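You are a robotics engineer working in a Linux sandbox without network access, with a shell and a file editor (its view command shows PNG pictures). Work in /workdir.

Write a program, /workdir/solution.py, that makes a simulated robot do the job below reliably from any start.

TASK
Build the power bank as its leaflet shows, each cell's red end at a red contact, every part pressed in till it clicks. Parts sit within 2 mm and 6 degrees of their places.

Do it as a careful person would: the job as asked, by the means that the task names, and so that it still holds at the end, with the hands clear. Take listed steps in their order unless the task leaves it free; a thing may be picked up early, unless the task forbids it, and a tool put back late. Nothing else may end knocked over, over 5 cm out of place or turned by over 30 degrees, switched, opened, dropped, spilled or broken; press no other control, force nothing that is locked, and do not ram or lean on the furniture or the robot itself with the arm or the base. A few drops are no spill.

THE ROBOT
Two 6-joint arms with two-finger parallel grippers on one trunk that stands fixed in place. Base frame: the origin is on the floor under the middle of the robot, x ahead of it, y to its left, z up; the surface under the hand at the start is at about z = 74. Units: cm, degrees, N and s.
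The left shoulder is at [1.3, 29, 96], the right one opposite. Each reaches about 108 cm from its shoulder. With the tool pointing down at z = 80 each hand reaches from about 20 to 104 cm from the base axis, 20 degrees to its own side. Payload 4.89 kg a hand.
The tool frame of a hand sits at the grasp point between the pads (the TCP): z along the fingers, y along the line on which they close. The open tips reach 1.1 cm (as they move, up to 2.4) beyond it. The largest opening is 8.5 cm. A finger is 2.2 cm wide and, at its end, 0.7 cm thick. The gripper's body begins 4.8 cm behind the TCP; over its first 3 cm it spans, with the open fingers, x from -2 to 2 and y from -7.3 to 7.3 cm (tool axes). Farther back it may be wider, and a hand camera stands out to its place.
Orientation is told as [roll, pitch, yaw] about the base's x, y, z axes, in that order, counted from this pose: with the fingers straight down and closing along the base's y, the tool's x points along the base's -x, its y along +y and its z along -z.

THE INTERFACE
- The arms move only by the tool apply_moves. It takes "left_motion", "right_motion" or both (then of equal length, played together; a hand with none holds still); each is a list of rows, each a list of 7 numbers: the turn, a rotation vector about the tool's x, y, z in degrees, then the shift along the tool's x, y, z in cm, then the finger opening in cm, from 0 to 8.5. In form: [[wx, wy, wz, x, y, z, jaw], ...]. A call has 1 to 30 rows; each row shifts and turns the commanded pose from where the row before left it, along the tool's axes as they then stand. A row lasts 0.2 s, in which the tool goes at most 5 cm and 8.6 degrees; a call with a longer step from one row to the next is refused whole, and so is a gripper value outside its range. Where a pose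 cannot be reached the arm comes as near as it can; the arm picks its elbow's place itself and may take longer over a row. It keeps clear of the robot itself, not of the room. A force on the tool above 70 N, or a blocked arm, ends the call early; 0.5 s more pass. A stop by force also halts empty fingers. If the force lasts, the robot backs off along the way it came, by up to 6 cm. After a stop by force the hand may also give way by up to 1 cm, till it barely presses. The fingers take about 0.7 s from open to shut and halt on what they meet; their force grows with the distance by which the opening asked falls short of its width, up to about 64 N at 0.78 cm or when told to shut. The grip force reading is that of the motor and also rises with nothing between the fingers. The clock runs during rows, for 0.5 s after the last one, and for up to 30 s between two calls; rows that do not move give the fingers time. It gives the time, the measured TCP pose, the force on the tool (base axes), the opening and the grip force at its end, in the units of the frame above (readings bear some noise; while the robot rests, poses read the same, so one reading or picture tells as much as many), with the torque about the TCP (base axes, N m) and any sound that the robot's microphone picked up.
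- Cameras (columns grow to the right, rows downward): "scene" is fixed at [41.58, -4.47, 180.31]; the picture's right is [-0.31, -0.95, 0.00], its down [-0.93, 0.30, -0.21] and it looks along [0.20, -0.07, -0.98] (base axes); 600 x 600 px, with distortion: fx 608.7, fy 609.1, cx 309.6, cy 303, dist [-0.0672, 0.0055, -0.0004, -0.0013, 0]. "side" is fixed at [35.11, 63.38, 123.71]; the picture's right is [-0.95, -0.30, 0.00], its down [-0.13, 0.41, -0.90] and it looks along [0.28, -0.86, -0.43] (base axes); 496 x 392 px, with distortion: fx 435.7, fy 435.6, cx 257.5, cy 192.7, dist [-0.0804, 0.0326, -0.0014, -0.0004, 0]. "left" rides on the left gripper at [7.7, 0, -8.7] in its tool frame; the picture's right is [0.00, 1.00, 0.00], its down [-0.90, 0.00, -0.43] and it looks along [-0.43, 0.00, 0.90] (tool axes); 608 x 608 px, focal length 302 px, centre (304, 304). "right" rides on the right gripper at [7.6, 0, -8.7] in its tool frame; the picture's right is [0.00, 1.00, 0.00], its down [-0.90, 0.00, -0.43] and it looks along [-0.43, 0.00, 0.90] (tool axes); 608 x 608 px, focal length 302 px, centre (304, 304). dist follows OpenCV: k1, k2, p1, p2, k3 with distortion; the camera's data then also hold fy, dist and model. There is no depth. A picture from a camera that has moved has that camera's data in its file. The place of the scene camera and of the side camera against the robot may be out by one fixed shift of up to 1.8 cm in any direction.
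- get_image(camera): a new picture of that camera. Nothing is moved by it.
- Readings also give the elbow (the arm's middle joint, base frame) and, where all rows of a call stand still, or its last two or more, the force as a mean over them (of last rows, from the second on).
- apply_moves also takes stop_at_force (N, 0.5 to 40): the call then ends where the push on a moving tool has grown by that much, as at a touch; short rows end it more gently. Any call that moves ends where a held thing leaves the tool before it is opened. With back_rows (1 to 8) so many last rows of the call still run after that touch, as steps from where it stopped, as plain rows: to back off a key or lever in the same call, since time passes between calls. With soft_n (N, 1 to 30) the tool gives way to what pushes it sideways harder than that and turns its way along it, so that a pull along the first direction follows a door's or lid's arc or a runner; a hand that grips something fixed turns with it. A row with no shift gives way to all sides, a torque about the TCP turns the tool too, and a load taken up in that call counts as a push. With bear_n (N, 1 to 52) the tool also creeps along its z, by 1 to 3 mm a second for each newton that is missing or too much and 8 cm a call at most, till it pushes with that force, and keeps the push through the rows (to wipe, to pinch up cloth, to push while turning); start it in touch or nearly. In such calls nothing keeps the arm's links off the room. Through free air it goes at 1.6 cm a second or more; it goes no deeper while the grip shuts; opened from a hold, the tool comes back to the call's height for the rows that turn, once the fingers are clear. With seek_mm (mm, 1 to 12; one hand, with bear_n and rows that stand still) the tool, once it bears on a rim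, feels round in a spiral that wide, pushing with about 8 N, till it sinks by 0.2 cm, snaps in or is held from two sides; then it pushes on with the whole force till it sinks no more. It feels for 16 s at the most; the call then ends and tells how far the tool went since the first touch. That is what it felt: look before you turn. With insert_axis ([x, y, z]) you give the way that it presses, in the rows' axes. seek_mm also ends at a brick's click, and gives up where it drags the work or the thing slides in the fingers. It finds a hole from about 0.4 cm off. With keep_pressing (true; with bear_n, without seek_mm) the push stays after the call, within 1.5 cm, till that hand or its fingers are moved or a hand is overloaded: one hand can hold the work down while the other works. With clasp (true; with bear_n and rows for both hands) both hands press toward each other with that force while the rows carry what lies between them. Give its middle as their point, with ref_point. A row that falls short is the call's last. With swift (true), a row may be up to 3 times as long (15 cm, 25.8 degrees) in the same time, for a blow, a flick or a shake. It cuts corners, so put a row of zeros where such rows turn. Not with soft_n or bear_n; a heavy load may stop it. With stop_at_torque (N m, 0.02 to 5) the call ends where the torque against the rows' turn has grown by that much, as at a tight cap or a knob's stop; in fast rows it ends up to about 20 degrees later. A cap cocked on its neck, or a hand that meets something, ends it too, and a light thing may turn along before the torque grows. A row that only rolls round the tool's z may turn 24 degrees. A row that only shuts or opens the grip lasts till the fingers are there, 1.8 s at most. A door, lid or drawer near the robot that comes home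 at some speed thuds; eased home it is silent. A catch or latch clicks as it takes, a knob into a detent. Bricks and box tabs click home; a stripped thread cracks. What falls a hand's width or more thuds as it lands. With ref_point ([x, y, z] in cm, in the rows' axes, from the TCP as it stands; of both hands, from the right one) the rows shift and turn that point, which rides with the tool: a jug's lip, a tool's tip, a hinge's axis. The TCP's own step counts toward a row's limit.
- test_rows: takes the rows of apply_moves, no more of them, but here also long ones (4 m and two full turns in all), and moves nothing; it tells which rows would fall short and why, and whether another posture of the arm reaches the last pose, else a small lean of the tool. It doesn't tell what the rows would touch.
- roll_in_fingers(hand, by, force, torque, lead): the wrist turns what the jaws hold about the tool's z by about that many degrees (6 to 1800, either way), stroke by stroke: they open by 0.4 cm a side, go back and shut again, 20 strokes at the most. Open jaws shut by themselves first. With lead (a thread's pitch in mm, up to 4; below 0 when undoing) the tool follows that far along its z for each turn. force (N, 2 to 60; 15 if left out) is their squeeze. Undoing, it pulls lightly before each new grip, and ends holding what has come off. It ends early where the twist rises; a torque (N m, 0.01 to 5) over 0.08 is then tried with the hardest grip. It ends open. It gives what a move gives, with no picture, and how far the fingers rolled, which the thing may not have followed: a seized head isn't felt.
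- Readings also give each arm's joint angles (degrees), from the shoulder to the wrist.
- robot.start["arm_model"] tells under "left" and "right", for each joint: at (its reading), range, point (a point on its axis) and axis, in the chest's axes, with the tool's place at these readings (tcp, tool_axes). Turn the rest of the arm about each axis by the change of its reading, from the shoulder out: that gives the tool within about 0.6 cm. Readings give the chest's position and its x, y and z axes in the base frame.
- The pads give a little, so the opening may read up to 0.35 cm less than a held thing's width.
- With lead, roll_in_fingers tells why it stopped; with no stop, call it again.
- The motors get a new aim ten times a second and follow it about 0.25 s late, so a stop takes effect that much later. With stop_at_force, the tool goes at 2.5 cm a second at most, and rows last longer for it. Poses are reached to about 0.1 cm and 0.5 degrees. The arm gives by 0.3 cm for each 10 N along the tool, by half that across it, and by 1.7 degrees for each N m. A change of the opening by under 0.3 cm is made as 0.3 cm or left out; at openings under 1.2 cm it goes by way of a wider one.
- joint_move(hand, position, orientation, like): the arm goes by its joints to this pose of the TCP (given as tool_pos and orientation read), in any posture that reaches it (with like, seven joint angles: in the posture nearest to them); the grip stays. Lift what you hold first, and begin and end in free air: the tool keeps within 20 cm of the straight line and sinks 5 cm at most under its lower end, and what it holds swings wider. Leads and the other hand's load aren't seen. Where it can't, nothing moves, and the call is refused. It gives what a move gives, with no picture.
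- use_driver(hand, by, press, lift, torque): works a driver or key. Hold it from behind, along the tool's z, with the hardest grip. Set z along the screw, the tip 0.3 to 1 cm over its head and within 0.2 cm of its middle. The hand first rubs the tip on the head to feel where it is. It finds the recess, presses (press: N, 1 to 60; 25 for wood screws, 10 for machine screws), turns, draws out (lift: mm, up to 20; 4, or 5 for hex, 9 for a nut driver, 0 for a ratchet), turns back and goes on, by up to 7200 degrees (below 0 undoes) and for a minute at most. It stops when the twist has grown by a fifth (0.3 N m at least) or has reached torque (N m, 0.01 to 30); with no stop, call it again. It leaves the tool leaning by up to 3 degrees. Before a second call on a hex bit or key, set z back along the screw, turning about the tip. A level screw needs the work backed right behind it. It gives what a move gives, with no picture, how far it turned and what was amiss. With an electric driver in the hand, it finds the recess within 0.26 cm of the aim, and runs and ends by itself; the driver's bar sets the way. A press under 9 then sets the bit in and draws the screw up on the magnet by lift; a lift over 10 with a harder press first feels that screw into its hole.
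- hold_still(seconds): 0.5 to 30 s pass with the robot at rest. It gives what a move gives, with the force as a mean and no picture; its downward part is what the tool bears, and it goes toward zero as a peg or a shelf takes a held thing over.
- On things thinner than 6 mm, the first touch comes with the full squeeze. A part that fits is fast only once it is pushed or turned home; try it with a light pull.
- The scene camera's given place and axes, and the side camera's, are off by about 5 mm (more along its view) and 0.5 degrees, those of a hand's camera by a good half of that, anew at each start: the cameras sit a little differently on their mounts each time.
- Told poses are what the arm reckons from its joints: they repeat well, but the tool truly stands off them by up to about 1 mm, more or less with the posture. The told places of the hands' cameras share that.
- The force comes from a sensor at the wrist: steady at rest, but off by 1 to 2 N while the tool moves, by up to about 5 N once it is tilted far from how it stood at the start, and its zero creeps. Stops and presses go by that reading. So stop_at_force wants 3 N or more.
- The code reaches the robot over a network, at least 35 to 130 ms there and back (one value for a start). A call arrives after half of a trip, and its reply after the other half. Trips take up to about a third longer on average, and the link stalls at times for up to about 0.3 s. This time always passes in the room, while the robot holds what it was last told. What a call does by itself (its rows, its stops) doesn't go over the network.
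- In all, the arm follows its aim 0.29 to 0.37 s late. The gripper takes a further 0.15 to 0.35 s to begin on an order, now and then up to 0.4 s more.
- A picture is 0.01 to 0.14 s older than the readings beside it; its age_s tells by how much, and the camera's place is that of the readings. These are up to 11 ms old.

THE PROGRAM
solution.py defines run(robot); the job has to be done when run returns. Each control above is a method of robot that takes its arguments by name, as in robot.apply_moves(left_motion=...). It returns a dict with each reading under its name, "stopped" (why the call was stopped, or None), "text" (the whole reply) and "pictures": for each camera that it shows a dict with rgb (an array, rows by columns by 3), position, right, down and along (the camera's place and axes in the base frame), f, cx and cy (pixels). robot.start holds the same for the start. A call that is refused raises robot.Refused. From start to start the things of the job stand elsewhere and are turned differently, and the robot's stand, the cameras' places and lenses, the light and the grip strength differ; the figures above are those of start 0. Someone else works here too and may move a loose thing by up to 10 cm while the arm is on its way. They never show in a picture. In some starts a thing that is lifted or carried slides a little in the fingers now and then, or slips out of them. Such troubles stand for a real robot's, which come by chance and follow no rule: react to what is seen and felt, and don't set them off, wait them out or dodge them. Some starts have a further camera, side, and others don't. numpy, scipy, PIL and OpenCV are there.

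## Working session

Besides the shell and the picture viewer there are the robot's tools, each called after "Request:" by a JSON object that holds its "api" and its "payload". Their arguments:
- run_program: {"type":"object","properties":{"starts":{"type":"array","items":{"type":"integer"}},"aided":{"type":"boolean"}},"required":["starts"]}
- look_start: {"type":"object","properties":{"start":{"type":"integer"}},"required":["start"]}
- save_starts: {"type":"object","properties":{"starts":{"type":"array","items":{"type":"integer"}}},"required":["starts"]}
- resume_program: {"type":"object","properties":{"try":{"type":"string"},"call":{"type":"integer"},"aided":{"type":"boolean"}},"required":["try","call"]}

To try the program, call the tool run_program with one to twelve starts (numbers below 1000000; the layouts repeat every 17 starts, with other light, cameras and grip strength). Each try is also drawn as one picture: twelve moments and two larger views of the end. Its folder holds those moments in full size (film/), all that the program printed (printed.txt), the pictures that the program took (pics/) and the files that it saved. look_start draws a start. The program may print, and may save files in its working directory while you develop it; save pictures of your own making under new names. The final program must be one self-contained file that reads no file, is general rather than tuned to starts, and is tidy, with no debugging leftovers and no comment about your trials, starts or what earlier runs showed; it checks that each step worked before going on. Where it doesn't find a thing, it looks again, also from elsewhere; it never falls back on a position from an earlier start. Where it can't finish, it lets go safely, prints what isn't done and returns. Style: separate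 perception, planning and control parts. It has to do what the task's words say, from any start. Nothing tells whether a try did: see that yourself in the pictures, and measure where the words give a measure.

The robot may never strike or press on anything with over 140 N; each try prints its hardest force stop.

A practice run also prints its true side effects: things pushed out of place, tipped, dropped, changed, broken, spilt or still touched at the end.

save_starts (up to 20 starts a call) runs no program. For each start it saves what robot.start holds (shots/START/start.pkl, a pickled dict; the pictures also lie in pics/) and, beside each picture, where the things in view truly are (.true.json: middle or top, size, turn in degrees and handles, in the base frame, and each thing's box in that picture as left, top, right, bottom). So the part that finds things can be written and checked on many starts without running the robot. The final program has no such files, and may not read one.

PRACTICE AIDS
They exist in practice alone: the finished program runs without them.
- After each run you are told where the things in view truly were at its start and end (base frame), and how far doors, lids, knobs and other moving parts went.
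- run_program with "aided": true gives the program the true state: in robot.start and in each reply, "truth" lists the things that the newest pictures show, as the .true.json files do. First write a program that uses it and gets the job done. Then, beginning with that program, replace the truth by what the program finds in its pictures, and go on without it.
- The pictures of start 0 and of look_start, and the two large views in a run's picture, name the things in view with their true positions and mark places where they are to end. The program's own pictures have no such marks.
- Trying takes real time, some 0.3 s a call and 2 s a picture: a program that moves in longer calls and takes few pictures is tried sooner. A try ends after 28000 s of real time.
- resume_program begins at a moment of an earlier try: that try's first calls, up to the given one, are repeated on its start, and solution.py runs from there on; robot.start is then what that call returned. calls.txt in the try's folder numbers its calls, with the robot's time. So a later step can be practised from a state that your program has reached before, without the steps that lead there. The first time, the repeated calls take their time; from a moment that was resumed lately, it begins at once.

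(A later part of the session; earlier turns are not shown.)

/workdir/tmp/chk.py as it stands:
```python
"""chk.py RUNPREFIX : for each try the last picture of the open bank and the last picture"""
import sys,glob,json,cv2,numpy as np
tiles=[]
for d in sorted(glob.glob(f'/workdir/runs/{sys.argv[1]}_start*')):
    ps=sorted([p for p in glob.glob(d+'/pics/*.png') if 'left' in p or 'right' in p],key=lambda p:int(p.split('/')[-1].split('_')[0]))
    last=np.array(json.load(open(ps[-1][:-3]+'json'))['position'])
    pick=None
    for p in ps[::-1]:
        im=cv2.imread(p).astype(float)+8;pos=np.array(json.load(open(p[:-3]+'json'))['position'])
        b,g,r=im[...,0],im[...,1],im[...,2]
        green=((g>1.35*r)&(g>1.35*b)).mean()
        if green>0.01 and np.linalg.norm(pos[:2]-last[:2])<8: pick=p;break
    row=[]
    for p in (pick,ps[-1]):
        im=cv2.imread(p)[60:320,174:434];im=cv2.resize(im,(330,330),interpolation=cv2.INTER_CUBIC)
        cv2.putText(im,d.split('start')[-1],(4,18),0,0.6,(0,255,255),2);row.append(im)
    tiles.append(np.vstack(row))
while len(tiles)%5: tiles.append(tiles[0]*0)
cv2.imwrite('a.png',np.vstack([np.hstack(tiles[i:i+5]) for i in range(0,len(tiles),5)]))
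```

View /workdir/tmp/a.png

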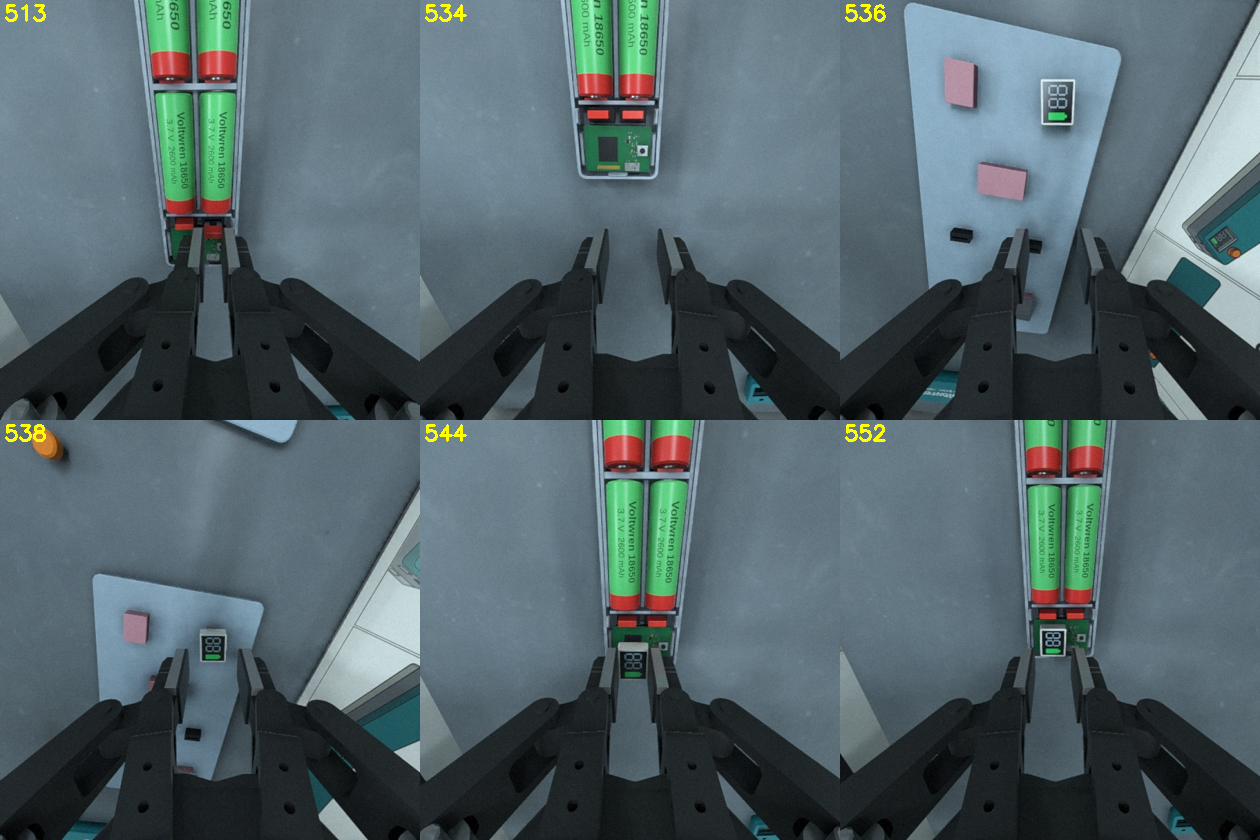

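Request:
{"api": "run_program", "payload": {"starts": [224,225,226,227,228,50311,120457,333333,487219,604882,777001,951234]}}

```text
start 224: the program ran to its end; ended at 741 s after 572 calls; force stops 0; side effects: none; picture: runs/057_start224/film.png
truly, at the start (base frame, cm): white bottom shell middle [54.3, -17.1, 74.7], turned 55.0 degrees; grey middle shell middle [49.2, -39.1, 75.2], turned 46.0 degrees; torch module middle [69.5, -7.3, 75.7], turned -98.0 degrees; green control board middle [72.3, -12.7, 75.8], turned -84.0 degrees; charge display middle [75.1, -7.3, 75.7], turned -80.0 degrees; red blade fuse middle [75.1, -17.7, 75.4], turned -90.0 degrees; red blade fuse middle [69.5, -17.7, 75.4], turned -90.0 degrees; teal top cover middle [76.2, -40.3, 74.6], turned -95.0 degrees; smoked window pane middle [75.1, -24.3, 75.4], turned -97.0 degrees; orange power button middle [48.6, -3.8, 74.6], turned -50.0 degrees; green lithium cell middle [40.2, 0.6, 74.9], turned -88.0 degrees; green lithium cell middle [62.1, 19.9, 74.9], turned -139.0 degrees; green lithium cell middle [65.9, 11.7, 75.4], turned -90.0 degrees; green lithium cell middle [82.7, 15.4, 74.9], turned 2.0 degrees; green lithium cell middle [57.5, 2.3, 75.4], turned 90.0 degrees; green lithium cell middle [61.7, 2.3, 75.4], turned -90.0 degrees
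truly, at the end (base frame, cm): white bottom shell middle [37.7, -18.2, 74.7], turned -91.0 degrees; grey middle shell middle [37.7, -18.2, 76.4], turned -91.0 degrees; torch module middle [37.5, -25.5, 74.7], turned -92.0 degrees; green control board middle [37.5, -25.7, 76.9], turned -91.0 degrees; charge display middle [36.9, -25.7, 77.6], turned -91.0 degrees; teal top cover middle [37.7, -18.2, 78.0], turned -91.0 degrees; smoked window pane middle [36.9, -25.7, 78.6], turned -91.0 degrees; orange power button middle [39.0, -25.7, 78.6], turned -39.0 degrees; green lithium cell middle [36.6, -19.6, 75.2], turned -91.0 degrees; green lithium cell middle [36.7, -12.5, 77.3], turned -91.0 degrees; green lithium cell middle [38.8, -19.6, 77.3], turned -91.0 degrees; green lithium cell middle [39.0, -12.5, 77.3], turned -92.0 degrees; green lithium cell middle [36.7, -12.5, 75.2], turned -91.0 degrees; green lithium cell middle [38.8, -19.6, 75.2], turned -91.0 degrees; green lithium cell middle [36.6, -19.6, 77.3], turned -91.0 degrees; green lithium cell middle [39.0, -12.5, 75.2], turned -91.0 degrees
The power bank is built; every part clicked in.

start 225: the program ran to its end; ended at 961 s after 694 calls; force stops 0; side effects: none; picture: runs/057_start225/film.png
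truly, at the start (base frame, cm): white bottom shell middle [58.5, -13.2, 74.7], turned -13.0 degrees; grey middle shell middle [43.0, -18.7, 75.2], turned 100.0 degrees; torch module middle [73.4, -9.4, 75.7], turned -98.0 degrees; green control board middle [76.2, -14.8, 75.8], turned -84.0 degrees; charge display middle [79.0, -9.4, 75.7], turned -80.0 degrees; red blade fuse middle [79.0, -19.8, 75.4], turned -90.0 degrees; red blade fuse middle [73.4, -19.8, 75.4], turned -90.0 degrees; teal top cover middle [69.2, -49.8, 74.6], turned -16.0 degrees; smoked window pane middle [79.0, -26.4, 75.4], turned -97.0 degrees; orange power button middle [66.6, -27.1, 74.6], turned -59.0 degrees; green lithium cell middle [53.6, 11.2, 74.9], turned 96.0 degrees; green lithium cell middle [66.7, 11.7, 75.4], turned 90.0 degrees; green lithium cell middle [63.7, 18.7, 74.9], turned 20.0 degrees; green lithium cell middle [80.0, 11.3, 75.2], turned -164.0 degrees; green lithium cell middle [49.7, -3.0, 74.9], turned 141.0 degrees; green lithium cell middle [66.7, 0.6, 75.4], turned 93.0 degrees
truly, at the end (base frame, cm): white bottom shell middle [56.9, -18.4, 74.7], turned -91.0 degrees; grey middle shell middle [56.9, -18.4, 76.4], turned -91.0 degrees; torch module middle [56.9, -25.7, 74.7], turned -91.0 degrees; green control board middle [56.8, -25.9, 76.9], turned -91.0 degrees; charge display middle [56.2, -25.9, 77.6], turned -91.0 degrees; red blade fuse middle [55.9, -23.9, 77.2], turned -91.0 degrees; teal top cover middle [56.9, -18.4, 78.0], turned -91.0 degrees; smoked window pane middle [56.2, -25.9, 78.6], turned -91.0 degrees; orange power button middle [58.3, -25.9, 78.6], turned -65.0 degrees; green lithium cell middle [55.8, -19.8, 77.2], turned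 -91.0 degrees; green lithium cell middle [58.0, -19.8, 77.3], turned -91.0 degrees; green lithium cell middle [55.9, -12.7, 77.3], turned -91.0 degrees; green lithium cell middle [58.1, -12.7, 77.2], turned -90.0 degrees; green lithium cell middle [58.0, -19.8, 75.2], turned -90.0 degrees; green lithium cell middle [55.8, -19.8, 75.1], turned -91.0 degrees; green lithium cell middle [55.9, -12.7, 75.2], turned -91.0 degrees
Setback: the left arm stopped: stopped in row 8 (left hand): the held thing left the tool; the commanded pose is now the measured one
Setback: the cell lies aslant in its bay
Setback: the right arm stopped: stopped in row 8 (right hand): the held thing left the tool; the commanded pose is now the measured one
The power bank is built; every part clicked in.

start 226: the program ran to its end; ended at 1412 s after 935 calls; force stops 0; side effects: none; picture: runs/057_start226/film.png
truly, at the start (base frame, cm): white bottom shell middle [63.1, -20.4, 74.7], turned 180.0 degrees; grey middle shell middle [64.7, -32.3, 75.2], turned -8.0 degrees; torch module middle [79.5, -12.3, 75.7], turned -98.0 degrees; green control board middle [82.3, -17.7, 75.8], turned -84.0 degrees; charge display middle [85.1, -12.3, 75.7], turned -80.0 degrees; red blade fuse middle [85.1, -22.7, 75.4], turned -90.0 degrees; red blade fuse middle [79.5, -22.7, 75.4], turned -90.0 degrees; teal top cover middle [78.7, -47.2, 74.6], turned -100.0 degrees; smoked window pane middle [85.1, -29.3, 75.4], turned -97.0 degrees; orange power button middle [75.1, -21.9, 74.6], turned 36.0 degrees; green lithium cell middle [53.3, -10.2, 74.9], turned -75.0 degrees; green lithium cell middle [69.4, 6.5, 75.4], turned -13.0 degrees; green lithium cell middle [75.9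, 6.7, 75.4], turned -90.0 degrees; green lithium cell middle [80.1, 6.7, 75.4], turned -90.0 degrees; green lithium cell middle [67.5, -2.7, 75.4], turned 90.0 degrees; green lithium cell middle [67.1, -11.9, 74.9], turned -37.0 degrees
truly, at the end (base frame, cm): white bottom shell middle [44.1, -3.3, 74.7], turned -89.0 degrees; grey middle shell middle [44.1, -3.3, 76.4], turned -89.0 degrees; torch module middle [44.2, -10.6, 74.7], turned -89.0 degrees; green control board middle [44.2, -10.8, 76.9], turned -90.0 degrees; charge display middle [43.6, -10.8, 77.6], turned -89.0 degrees; red blade fuse middle [45.1, -8.8, 77.3], turned -89.0 degrees; red blade fuse middle [43.3, -8.9, 77.2], turned -89.0 degrees; teal top cover middle [44.1, -3.3, 78.0], turned -89.0 degrees; smoked window pane middle [43.6, -10.8, 78.6], turned -89.0 degrees; orange power button middle [45.7, -10.8, 78.6], turned 43.0 degrees; green lithium cell middle [43.0, -4.8, 75.2], turned -89.0 degrees; green lithium cell middle [42.9, 2.3, 75.2], turned -90.0 degrees; green lithium cell middle [43.0, -4.8, 77.3], turned -89.0 degrees; green lithium cell middle [42.9, 2.3, 77.3], turned -89.0 degrees; green lithium cell middle [45.1, 2.4, 75.1], turned -89.0 degrees; green lithium cell middle [45.2, -4.7, 75.1], turned -89.0 degrees
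Setback: the left arm stopped: stopped in row 8 (left hand): the held thing left the tool; the commanded pose is now the measured one
Setback: the right arm stopped: stopped in row 21 (right hand): the held thing left the tool; the commanded pose is now the measured one
Setback: the cell lies aslant in its bay
Setback: the cell lies aslant in its bay
Setback: the cell lies aslant in its bay
Setback: the right arm stopped: stopped in row 6 (right hand): the held thing left the tool; the commanded pose is now the measured one
Setback: the cell lies aslant in its bay
Setback: the right arm stopped: stopped in row 12 (right hand): the held thing left the tool; the commanded pose is now the measured one
The power bank is built; every part clicked in.

start 227: the program ran to its end; ended at 800 s after 589 calls; force stops 0; side effects: none; picture: runs/057_start227/film.png
truly, at the start (base frame, cm): white bottom shell middle [50.2, -25.3, 74.7], turned -26.0 degrees; grey middle shell middle [42.1, -40.1, 75.2], turned -8.0 degrees; torch module middle [69.5, -17.3, 75.7], turned -98.0 degrees; green control board middle [72.3, -22.7, 75.8], turned -84.0 degrees; charge display middle [75.1, -17.3, 75.7], turned -80.0 degrees; red blade fuse middle [75.1, -27.7, 75.4], turned -90.0 degrees; red blade fuse middle [69.5, -27.7, 75.4], turned -90.0 degrees; teal top cover middle [64.5, -54.9, 74.6], turned -100.0 degrees; smoked window pane middle [75.1, -34.3, 75.4], turned -97.0 degrees; orange power button middle [56.1, -11.0, 75.1], turned -81.0 degrees; green lithium cell middle [42.0, 4.2, 74.9], turned 51.0 degrees; green lithium cell middle [56.9, 9.8, 74.9], turned -51.0 degrees; green lithium cell middle [65.9, 1.7, 75.4], turned -90.0 degrees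; green lithium cell middle [80.3, 4.9, 74.9], turned 70.0 degrees; green lithium cell middle [48.0, -10.9, 74.9], turned 129.0 degrees; green lithium cell middle [61.7, -7.7, 75.4], turned -90.0 degrees
truly, at the end (base frame, cm): white bottom shell middle [38.0, -18.2, 74.7], turned -92.0 degrees; grey middle shell middle [38.0, -18.2, 76.4], turned -92.0 degrees; torch module middle [37.8, -25.5, 74.7], turned -92.0 degrees; green control board middle [37.8, -25.7, 76.9], turned -91.0 degrees; charge display middle [37.2, -25.7, 77.6], turned -92.0 degrees; teal top cover middle [38.0, -18.2, 78.0], turned -92.0 degrees; smoked window pane middle [37.2, -25.7, 78.6], turned -92.0 degrees; orange power button middle [39.3, -25.7, 78.6], turned 117.0 degrees; green lithium cell middle [39.0, -19.6, 75.2], turned -91.0 degrees; green lithium cell middle [39.2, -12.5, 75.2], turned -91.0 degrees; green lithium cell middle [36.8, -19.6, 77.3], turned -92.0 degrees; green lithium cell middle [39.2, -12.5, 77.2], turned -92.0 degrees; green lithium cell middle [36.8, -19.6, 75.2], turned -91.0 degrees; green lithium cell middle [37.0, -12.5, 75.2], turned -92.0 degrees; green lithium cell middle [39.0, -19.6, 77.3], turned -92.0 degrees; green lithium cell middle [37.0, -12.5, 77.3], turned -92.0 degrees
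The power bank is built; every part clicked in.

start 228: the program ran to its end; ended at 742 s after 576 calls; force stops 0; side effects: none; picture: runs/057_start228/film.png
truly, at the start (base frame, cm): white bottom shell middle [50.4, -8.1, 74.7], turned 93.0 degrees; grey middle shell middle [62.8, -33.5, 75.2], turned 116.0 degrees; torch module middle [74.5, -7.3, 75.7], turned -98.0 degrees; green control board middle [77.3, -12.7, 75.8], turned -84.0 degrees; charge display middle [80.1, -7.3, 75.7], turned -80.0 degrees; red blade fuse middle [80.1, -17.7, 75.4], turned -90.0 degrees; red blade fuse middle [74.5, -17.7, 75.4], turned -90.0 degrees; teal top cover middle [77.9, -44.8, 74.6], turned -120.0 degrees; smoked window pane middle [80.1, -24.3, 75.4], turned -97.0 degrees; orange power button middle [42.1, -20.9, 74.6], turned 111.0 degrees; green lithium cell middle [57.1, 9.9, 75.2], turned -27.0 degrees; green lithium cell middle [67.8, 20.6, 74.9], turned -153.0 degrees; green lithium cell middle [70.9, 11.7, 75.4], turned -90.0 degrees; green lithium cell middle [79.8, 20.0, 74.9], turned -159.0 degrees; green lithium cell middle [61.0, 3.1, 75.4], turned 3.0 degrees; green lithium cell middle [66.7, 2.3, 75.4], turned -90.0 degrees
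truly, at the end (base frame, cm): white bottom shell middle [44.9, -6.1, 74.7], turned -90.0 degrees; grey middle shell middle [44.9, -6.1, 76.4], turned -90.0 degrees; torch module middle [44.8, -13.4, 74.7], turned -90.0 degrees; green control board middle [44.9, -13.6, 76.9], turned -90.0 degrees; charge display middle [44.3, -13.6, 77.6], turned -90.0 degrees; teal top cover middle [44.9, -6.1, 78.0], turned -90.0 degrees; smoked window pane middle [44.2, -13.6, 78.6], turned -90.0 degrees; orange power button middle [46.3, -13.6, 78.6], turned 60.0 degrees; green lithium cell middle [43.8, -0.4, 75.2], turned -90.0 degrees; green lithium cell middle [46.0, -7.5, 77.3], turned -90.0 degrees; green lithium cell middle [46.0, -0.4, 75.2], turned -90.0 degrees; green lithium cell middle [46.0, -0.4, 77.3], turned -90.0 degrees; green lithium cell middle [43.7, -7.5, 75.2], turned -90.0 degrees; green lithium cell middle [46.0, -7.5, 75.1], turned -90.0 degrees; green lithium cell middle [43.7, -7.5, 77.3], turned -90.0 degrees; green lithium cell middle [43.7, -0.4, 77.3], turned -90.0 degrees
Setback: the grey middle shell does not enter its seat
The power bank is built; every part clicked in.

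start 50311: the program ran to its end; ended at 860 s after 609 calls; force stops 0; side effects: none; picture: runs/057_start50311/film.png
truly, at the start (base frame, cm): white bottom shell middle [51.3, -16.4, 74.7], turned -135.0 degrees; grey middle shell middle [46.1, -36.0, 75.2], turned -45.0 degrees; torch module middle [74.5, -7.3, 75.7], turned -98.0 degrees; green control board middle [77.3, -12.7, 75.8], turned -84.0 degrees; charge display middle [80.1, -7.3, 75.7], turned -80.0 degrees; red blade fuse middle [80.1, -17.7, 75.4], turned -90.0 degrees; red blade fuse middle [74.5, -17.7, 75.4], turned -90.0 degrees; teal top cover middle [68.7, -40.6, 74.6], turned 62.0 degrees; smoked window pane middle [80.1, -24.3, 75.4], turned -97.0 degrees; orange power button middle [63.3, -27.2, 74.6], turned -19.0 degrees; green lithium cell middle [50.1, 9.1, 74.9], turned 3.0 degrees; green lithium cell middle [66.7, 11.7, 75.4], turned 90.0 degrees; green lithium cell middle [72.4, 20.7, 74.9], turned 155.0 degrees; green lithium cell middle [84.7, 13.9, 74.9], turned -10.0 degrees; green lithium cell middle [58.3, 6.6, 75.3], turned -175.0 degrees; green lithium cell middle [66.7, 2.3, 75.4], turned -90.0 degrees
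truly, at the end (base frame, cm): white bottom shell middle [45.0, -9.9, 74.7], turned -90.0 degrees; grey middle shell middle [45.0, -9.9, 76.4], turned -90.0 degrees; torch module middle [45.0, -17.2, 74.7], turned -90.0 degrees; green control board middle [45.0, -17.4, 76.9], turned -90.0 degrees; charge display middle [44.4, -17.4, 77.6], turned -90.0 degrees; teal top cover middle [45.0, -9.9, 78.0], turned -90.0 degrees; smoked window pane middle [44.4, -17.4, 78.6], turned -90.0 degrees; orange power button middle [46.5, -17.4, 78.6], turned 10.0 degrees; green lithium cell middle [43.9, -11.3, 75.2], turned -90.0 degrees; green lithium cell middle [43.9, -11.3, 77.3], turned -89.0 degrees; green lithium cell middle [43.9, -4.2, 77.2], turned -90.0 degrees; green lithium cell middle [46.1, -4.2, 77.3], turned -90.0 degrees; green lithium cell middle [43.9, -4.2, 75.2], turned -90.0 degrees; green lithium cell middle [46.1, -11.3, 75.2], turned -90.0 degrees; green lithium cell middle [46.1, -4.2, 75.1], turned -90.0 degrees; green lithium cell middle [46.1, -11.3, 77.3], turned -90.0 degrees
Setback: the left arm stopped: stopped in row 7 (left hand): the held thing left the tool; the commanded pose is now the measured one
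The power bank is built; every part clicked in.

start 120457: the program ran to its end; ended at 876 s after 628 calls; force stops 0; side effects: none; picture: runs/057_start120457/film.png
truly, at the start (base frame, cm): white bottom shell middle [47.1, -24.7, 74.7], turned -180.0 degrees; grey middle shell middle [44.6, -48.3, 75.2], turned 74.0 degrees; torch module middle [69.7, -18.4, 75.7], turned -93.0 degrees; green control board middle [73.0, -23.5, 75.8], turned -79.0 degrees; charge display middle [75.2, -17.9, 75.7], turned -75.0 degrees; red blade fuse middle [76.2, -28.3, 75.4], turned -85.0 degrees; teal top cover middle [71.8, -54.8, 74.6], turned -87.0 degrees; smoked window pane middle [76.8, -34.8, 75.4], turned -92.0 degrees; orange power button middle [54.2, -13.2, 74.6], turned 3.0 degrees; green lithium cell middle [52.6, 13.2, 74.9], turned 9.0 degrees; green lithium cell middle [62.7, 2.6, 75.4], turned 89.0 degrees; green lithium cell middle [67.0, 6.7, 75.4], turned -92.0 degrees; green lithium cell middle [79.6, 3.7, 74.9], turned 50.0 degrees; green lithium cell middle [58.3, -6.8, 75.4], turned 89.0 degrees; green lithium cell middle [62.5, -6.8, 75.4], turned -91.0 degrees; green lithium cell middle [66.7, -6.9, 75.4], turned 89.0 degrees
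truly, at the end (base frame, cm): white bottom shell middle [45.0, -3.9, 74.7], turned -90.0 degrees; grey middle shell middle [45.0, -3.9, 76.4], turned -90.0 degrees; torch module middle [45.0, -11.2, 74.7], turned -90.0 degrees; green control board middle [45.0, -11.3, 76.9], turned -89.0 degrees; charge display middle [44.4, -11.3, 77.6], turned -90.0 degrees; teal top cover middle [45.0, -3.9, 78.0], turned -90.0 degrees; smoked window pane middle [44.4, -11.3, 78.6], turned -90.0 degrees; orange power button middle [46.5, -11.3, 78.6], turned 6.0 degrees; green lithium cell middle [43.9, 1.8, 75.2], turned -90.0 degrees; green lithium cell middle [43.9, -5.3, 77.3], turned -90.0 degrees; green lithium cell middle [46.2, 1.8, 75.2], turned -90.0 degrees; green lithium cell middle [46.2, 1.8, 77.3], turned -91.0 degrees; green lithium cell middle [43.9, -5.3, 75.2], turned -90.0 degrees; green lithium cell middle [46.2, -5.3, 75.2], turned -90.0 degrees; green lithium cell middle [43.9, 1.8, 77.3], turned -91.0 degrees; green lithium cell middle [46.2, -5.3, 77.3], turned -90.0 degrees
Setback: the right arm stopped: stopped in row 5 (right hand): the held thing left the tool; the commanded pose is now the measured one
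The power bank is built; every part clicked in.

start 333333: the program ran to its end; ended at 926 s after 653 calls; force stops 0; side effects: none; picture: runs/057_start333333/film.png
truly, at the start (base frame, cm): white bottom shell middle [56.2, -14.9, 74.7], turned 175.0 degrees; grey middle shell middle [59.7, -45.2, 75.2], turned -144.0 degrees; torch module middle [80.6, -9.2, 75.7], turned -95.0 degrees; green control board middle [83.7, -14.5, 75.8], turned -81.0 degrees; charge display middle [86.2, -8.9, 75.7], turned -77.0 degrees; red blade fuse middle [86.8, -19.3, 75.4], turned -87.0 degrees; red blade fuse middle [81.2, -19.6, 75.4], turned -87.0 degrees; teal top cover middle [83.2, -43.3, 74.6], turned 64.0 degrees; smoked window pane middle [87.1, -25.9, 75.4], turned -94.0 degrees; orange power button middle [71.9, -16.0, 74.6], turned -126.0 degrees; green lithium cell middle [69.7, 10.8, 75.4], turned 176.0 degrees; green lithium cell middle [65.5, 18.9, 74.9], turned -172.0 degrees; green lithium cell middle [79.3, 11.6, 75.4], turned 11.0 degrees; green lithium cell middle [88.4, 8.8, 74.9], turned 76.0 degrees; green lithium cell middle [65.5, -0.3, 75.4], turned -97.0 degrees; green lithium cell middle [71.7, 2.3, 75.4], turned -90.0 degrees
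truly, at the end (base frame, cm): white bottom shell middle [43.8, -5.6, 74.7], turned -90.0 degrees; grey middle shell middle [43.8, -5.6, 76.4], turned -90.0 degrees; torch module middle [43.8, -12.9, 74.7], turned -90.0 degrees; green control board middle [43.8, -13.1, 76.9], turned -90.0 degrees; charge display middle [43.2, -13.1, 77.6], turned -90.0 degrees; red blade fuse middle [44.8, -11.1, 77.3], turned -90.0 degrees; red blade fuse middle [42.9, -11.1, 77.3], turned -90.0 degrees; teal top cover middle [43.8, -5.6, 78.0], turned -90.0 degrees; smoked window pane middle [43.3, -13.1, 78.6], turned -90.0 degrees; orange power button middle [45.4, -13.1, 78.6], turned 32.0 degrees; green lithium cell middle [44.9, 0.1, 75.2], turned -90.0 degrees; green lithium cell middle [42.7, 0.1, 75.2], turned -90.0 degrees; green lithium cell middle [42.7, 0.1, 77.3], turned -90.0 degrees; green lithium cell middle [44.9, 0.1, 77.3], turned -90.0 degrees; green lithium cell middle [42.7, -7.0, 75.2], turned -90.0 degrees; green lithium cell middle [45.0, -7.0, 75.2], turned -90.0 degrees
Setback: the cell lies aslant in its bay
The power bank is built; every part clicked in.

start 487219: the program ran to its end; ended at 857 s after 634 calls; force stops 0; side effects: none; picture: runs/057_start487219/film.png
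truly, at the start (base frame, cm): white bottom shell middle [49.9, -23.0, 74.7], turned 163.0 degrees; grey middle shell middle [55.5, -40.6, 75.2], turned -86.0 degrees; torch module middle [70.0, -17.9, 75.7], turned -104.0 degrees; green control board middle [72.2, -23.6, 75.8], turned -90.0 degrees; charge display middle [75.6, -18.5, 75.7], turned -86.0 degrees; red blade fuse middle [74.4, -28.9, 75.4], turned -96.0 degrees; red blade fuse middle [68.9, -28.3, 75.4], turned -96.0 degrees; teal top cover middle [71.0, -52.1, 74.6], turned -9.0 degrees; smoked window pane middle [73.7, -35.4, 75.4], turned -103.0 degrees; orange power button middle [44.2, -44.8, 74.6], turned -22.0 degrees; green lithium cell middle [48.6, 14.1, 74.9], turned 16.0 degrees; green lithium cell middle [61.7, 6.7, 75.4], turned 90.0 degrees; green lithium cell middle [65.9, 6.7, 75.4], turned -90.0 degrees; green lithium cell middle [79.8, 9.9, 74.9], turned -108.0 degrees; green lithium cell middle [57.5, -2.7, 75.4], turned 90.0 degrees; green lithium cell middle [61.7, -2.7, 75.4], turned -90.0 degrees
truly, at the end (base frame, cm): white bottom shell middle [44.9, -9.6, 74.7], turned -91.0 degrees; grey middle shell middle [44.9, -9.6, 76.4], turned -91.0 degrees; torch module middle [44.8, -16.9, 74.7], turned -91.0 degrees; green control board middle [44.8, -17.1, 76.9], turned -91.0 degrees; charge display middle [44.2, -17.1, 77.6], turned -91.0 degrees; teal top cover middle [44.9, -9.6, 77.9], turned -91.0 degrees; smoked window pane middle [44.2, -17.1, 78.6], turned -91.0 degrees; orange power button middle [46.3, -17.1, 78.6], turned 119.0 degrees; green lithium cell middle [43.9, -3.9, 75.2], turned -91.0 degrees; green lithium cell middle [46.0, -11.0, 77.3], turned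 -91.0 degrees; green lithium cell middle [46.1, -3.9, 75.2], turned -90.0 degrees; green lithium cell middle [46.1, -3.9, 77.3], turned -91.0 degrees; green lithium cell middle [43.8, -11.0, 75.1], turned -91.0 degrees; green lithium cell middle [46.0, -11.0, 75.2], turned -90.0 degrees; green lithium cell middle [43.8, -11.0, 77.3], turned -91.0 degrees; green lithium cell middle [43.9, -3.9, 77.2], turned -91.0 degrees
Setback: the cell lies aslant in its bay
The power bank is built; every part clicked in.

start 604882: the program ran to its end; ended at 844 s after 621 calls; force stops 0; side effects: none; picture: runs/057_start604882/film.png
truly, at the start (base frame, cm): white bottom shell middle [63.1, -20.4, 74.7], turned 180.0 degrees; grey middle shell middle [64.7, -32.3, 75.2], turned -8.0 degrees; torch module middle [79.5, -12.3, 75.7], turned -98.0 degrees; green control board middle [82.3, -17.7, 75.8], turned -84.0 degrees; charge display middle [85.1, -12.3, 75.7], turned -80.0 degrees; red blade fuse middle [85.1, -22.7, 75.4], turned -90.0 degrees; red blade fuse middle [79.5, -22.7, 75.4], turned -90.0 degrees; teal top cover middle [78.7, -47.2, 74.6], turned -100.0 degrees; smoked window pane middle [85.1, -29.3, 75.4], turned -97.0 degrees; orange power button middle [75.1, -21.9, 74.6], turned 36.0 degrees; green lithium cell middle [53.3, -10.2, 74.9], turned -75.0 degrees; green lithium cell middle [69.4, 6.5, 75.4], turned -13.0 degrees; green lithium cell middle [75.9, 6.7, 75.4], turned -90.0 degrees; green lithium cell middle [80.1, 6.7, 75.4], turned -90.0 degrees; green lithium cell middle [67.5, -2.7, 75.4], turned 90.0 degrees; green lithium cell middle [67.1, -11.9, 74.9], turned -37.0 degrees
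truly, at the end (base frame, cm): white bottom shell middle [44.0, -10.2, 74.7], turned -90.0 degrees; grey middle shell middle [44.0, -10.2, 76.4], turned -90.0 degrees; torch module middle [44.0, -17.5, 74.7], turned -90.0 degrees; green control board middle [44.0, -17.7, 76.9], turned -90.0 degrees; charge display middle [43.4, -17.7, 77.6], turned -90.0 degrees; red blade fuse middle [44.9, -15.7, 77.2], turned -90.0 degrees; red blade fuse middle [43.1, -15.7, 77.2], turned -90.0 degrees; teal top cover middle [44.0, -10.2, 78.0], turned -90.0 degrees; smoked window pane middle [43.4, -17.7, 78.6], turned -90.0 degrees; orange power button middle [45.5, -17.7, 78.6], turned -84.0 degrees; green lithium cell middle [42.9, -11.6, 75.2], turned -90.0 degrees; green lithium cell middle [45.1, -4.5, 75.2], turned -90.0 degrees; green lithium cell middle [42.9, -11.6, 77.3], turned -90.0 degrees; green lithium cell middle [42.8, -4.5, 77.3], turned -90.0 degrees; green lithium cell middle [42.8, -4.5, 75.2], turned -90.0 degrees; green lithium cell middle [45.1, -11.6, 75.2], turned -90.0 degrees
Setback: the cell lies aslant in its bay
The power bank is built; every part clicked in.

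start 777001: the program ran to its end; ended at 924 s after 666 calls; force stops 0; side effects: none; picture: runs/057_start777001/film.png
truly, at the start (base frame, cm): white bottom shell middle [49.9, -23.0, 74.7], turned 163.0 degrees; grey middle shell middle [55.5, -40.6, 75.2], turned -86.0 degrees; torch module middle [70.0, -17.9, 75.7], turned -104.0 degrees; green control board middle [72.2, -23.6, 75.8], turned -90.0 degrees; charge display middle [75.6, -18.5, 75.7], turned -86.0 degrees; red blade fuse middle [74.4, -28.9, 75.4], turned -96.0 degrees; red blade fuse middle [68.9, -28.3, 75.4], turned -96.0 degrees; teal top cover middle [71.0, -52.1, 74.6], turned -9.0 degrees; smoked window pane middle [73.7, -35.4, 75.4], turned -103.0 degrees; orange power button middle [44.2, -44.8, 74.6], turned -22.0 degrees; green lithium cell middle [48.6, 14.1, 74.9], turned 16.0 degrees; green lithium cell middle [61.7, 6.7, 75.4], turned 90.0 degrees; green lithium cell middle [65.9, 6.7, 75.4], turned -90.0 degrees; green lithium cell middle [79.8, 9.9, 74.9], turned -108.0 degrees; green lithium cell middle [57.5, -2.7, 75.4], turned 90.0 degrees; green lithium cell middle [61.7, -2.7, 75.4], turned -90.0 degrees
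truly, at the end (base frame, cm): white bottom shell middle [47.7, -1.7, 74.7], turned -92.0 degrees; grey middle shell middle [47.7, -1.7, 76.4], turned -92.0 degrees; torch module middle [47.4, -9.0, 74.7], turned -92.0 degrees; green control board middle [47.4, -9.1, 76.9], turned -92.0 degrees; charge display middle [46.8, -9.1, 77.6], turned -92.0 degrees; teal top cover middle [47.7, -1.7, 78.0], turned -92.0 degrees; smoked window pane middle [46.8, -9.1, 78.6], turned -92.0 degrees; orange power button middle [48.9, -9.2, 78.6], turned 170.0 degrees; green lithium cell middle [46.7, 4.1, 75.2], turned -92.0 degrees; green lithium cell middle [46.5, -3.0, 77.3], turned -91.0 degrees; green lithium cell middle [48.9, 4.0, 75.2], turned -92.0 degrees; green lithium cell middle [48.9, 4.0, 77.2], turned -92.0 degrees; green lithium cell middle [46.5, -3.0, 75.2], turned -92.0 degrees; green lithium cell middle [48.7, -3.1, 75.2], turned -92.0 degrees; green lithium cell middle [48.7, -3.1, 77.3], turned -92.0 degrees; green lithium cell middle [46.7, 4.1, 77.3], turned -92.0 degrees
Setback: the cell lies aslant in its bay
The power bank is built; every part clicked in.

start 951234: the program ran to its end; ended at 780 s after 587 calls; force stops 0; side effects: none; picture: runs/057_start951234/film.png
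truly, at the start (base frame, cm): white bottom shell middle [49.9, -23.0, 74.7], turned 163.0 degrees; grey middle shell middle [55.5, -40.6, 75.2], turned -86.0 degrees; torch module middle [70.0, -17.9, 75.7], turned -104.0 degrees; green control board middle [72.2, -23.6, 75.8], turned -90.0 degrees; charge display middle [75.6, -18.6, 75.7], turned -86.0 degrees; red blade fuse middle [74.4, -28.9, 75.4], turned -96.0 degrees; red blade fuse middle [68.9, -28.3, 75.4], turned -96.0 degrees; teal top cover middle [71.0, -52.1, 74.6], turned -9.0 degrees; smoked window pane middle [73.7, -35.5, 75.4], turned -103.0 degrees; orange power button middle [44.2, -44.8, 74.6], turned -22.0 degrees; green lithium cell middle [48.6, 14.1, 74.9], turned 16.0 degrees; green lithium cell middle [61.7, 6.7, 75.4], turned 90.0 degrees; green lithium cell middle [65.9, 6.7, 75.4], turned -90.0 degrees; green lithium cell middle [79.8, 9.9, 74.9], turned -108.0 degrees; green lithium cell middle [57.5, -2.7, 75.4], turned 90.0 degrees; green lithium cell middle [61.7, -2.7, 75.4], turned -90.0 degrees
truly, at the end (base frame, cm): white bottom shell middle [44.9, -1.8, 74.7], turned -90.0 degrees; grey middle shell middle [44.9, -1.8, 76.4], turned -90.0 degrees; torch module middle [44.8, -9.1, 74.7], turned -90.0 degrees; green control board middle [44.8, -9.3, 76.9], turned -91.0 degrees; charge display middle [44.2, -9.3, 77.6], turned -91.0 degrees; teal top cover middle [44.9, -1.8, 78.0], turned -90.0 degrees; smoked window pane middle [44.2, -9.3, 78.6], turned -91.0 degrees; orange power button middle [46.3, -9.3, 78.6], turned -60.0 degrees; green lithium cell middle [43.8, 3.9, 75.2], turned -91.0 degrees; green lithium cell middle [43.8, -3.2, 77.3], turned -90.0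 degrees; green lithium cell middle [46.0, 3.9, 75.2], turned -90.0 degrees; green lithium cell middle [46.0, 3.9, 77.3], turned -90.0 degrees; green lithium cell middle [43.8, -3.2, 75.2], turned -90.0 degrees; green lithium cell middle [46.0, -3.2, 75.2], turned -90.0 degrees; green lithium cell middle [46.0, -3.2, 77.2], turned -90.0 degrees; green lithium cell middle [43.8, 3.9, 77.3], turned -90.0 degrees
The power bank is built; every part clicked in.
```

```bash
cd /workdir/tmp; python3 chk.py 057; grep -n "aslant" -B32 -A14 ../dev/p4_control.py | sed -n 1,170p
```

```text
692-        """A cell has little play along its bay, so it is aimed just before it is let go."""
693-        self.arm.move(raised(goal, step.release + 0.45))
694-        if self.arm.bear_down(raised(goal, step.release), 5, 0.25) > 0.3:
695-            return False
696-        self.arm.settle(raised(goal, step.release), (0.03, 0.15))
697-        return True
698-
699-    def lower_shell(self, step, goal):
700-        """Lowers a shell by touch and sways it across, along and about itself, off the tabs of the one below."""
701-        arm = self.arm
702-        arm.settle(raised(goal, step.release + 0.25), 0.03)
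703-        height = arm.bear_down(goal, 2, 0.1)
704-        for turn, (x, y, yaw) in enumerate(((0, 0.17, 0), (0.17, 0, 0), (0, 0, 1.2), (0, -0.25, 0), (-0.25, 0, 0))):
705-            if turn < 2 or height > 0.15:
706-                arm.play([arm.aim @ frame(side * x, side * y, 0, side * yaw) for side in (1, 1, -1, -1, 0, 0)])
707-                height = arm.bear_down(goal, 1.5, 0.1)
708-        return height < step.release
709-
710-    def push_in_fuse(self, step, goal):
711-        """Aims once more from just above the slot and pushes the fuse in while holding it."""
712-        arm = self.arm
713-        arm.move(raised(goal, 1.0))
714-        view = arm.look()
715-        self.measure_load(view)
716-        self.measure_bank([view], shifts=(0.15,), least=0.5)
717-        goal = self.scene.seat(step) @ inverse(arm.grip)
718-        arm.settle(raised(goal, 0.85), 0.02)
719-        return arm.bear_down(raised(goal, -0.1), 38, 0.25) < 0.5 or arm.clicked
720-
721-    def press_home(self, step):
722-        """Checks how the part lies in its seat and presses it with the shut fingers till it clicks.
723-
724:        A cell that lies aslant would jam, so it is set in anew; one that has jammed is pressed on its high end.
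725-        """
726-        scene, arm, part = self.scene, self.arm, step.part
727-        tips = self.facing(scene.seat(step)) @ frame(z=step.face + fingertip(0))
728-        self.presses += 1
729-        if apart(arm.pose, tips) > 1:
730-            arm.jaw = part.width + 0.5
731-            arm.travel(raised(tips, 2.5), self.headroom)
732-        heights = []
733-        for turn, spot_x in enumerate(step.spots * (1 if len(step.spots) > 1 else 2)):
734-            slant, above = self.check_ready(step), 0.6 * step.release + 0.15
735-            if part is CELL and abs(slant) > CELL_SLANT:
736-                if not self.wedged:
737:                    raise Setback("the cell lies aslant in its bay")
738-                spot_x, above = -2.3 * np.sign(slant), above + 0.4
739-            tips = self.facing(scene.seat(step) @ frame(spot_x, 0, step.face + fingertip(0)))
740-            arm.jaw = 0
741-            arm.move(raised(tips, 2.5), raised(tips, 2.5))
742-            arm.set_jaw(0)
743-            arm.move(raised(tips, above))
744-            self.wedged = True
745-            arm.bear_down(raised(tips, -0.5), step.force + 4 * min(turn + self.presses - 1, 3 if part is CELL else 2))
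746-            heights.append(arm.pose[2, 3] - tips[2, 3])
747-            arm.move(raised(tips, 2.5), stride=1.5)
748-            if arm.clicked and heights[-1] < 0.2:
749-                return
750-            arm.set_jaw(part.width + 0.5)
751-        if self.presses < 5 or max(heights) > 0.05:
```

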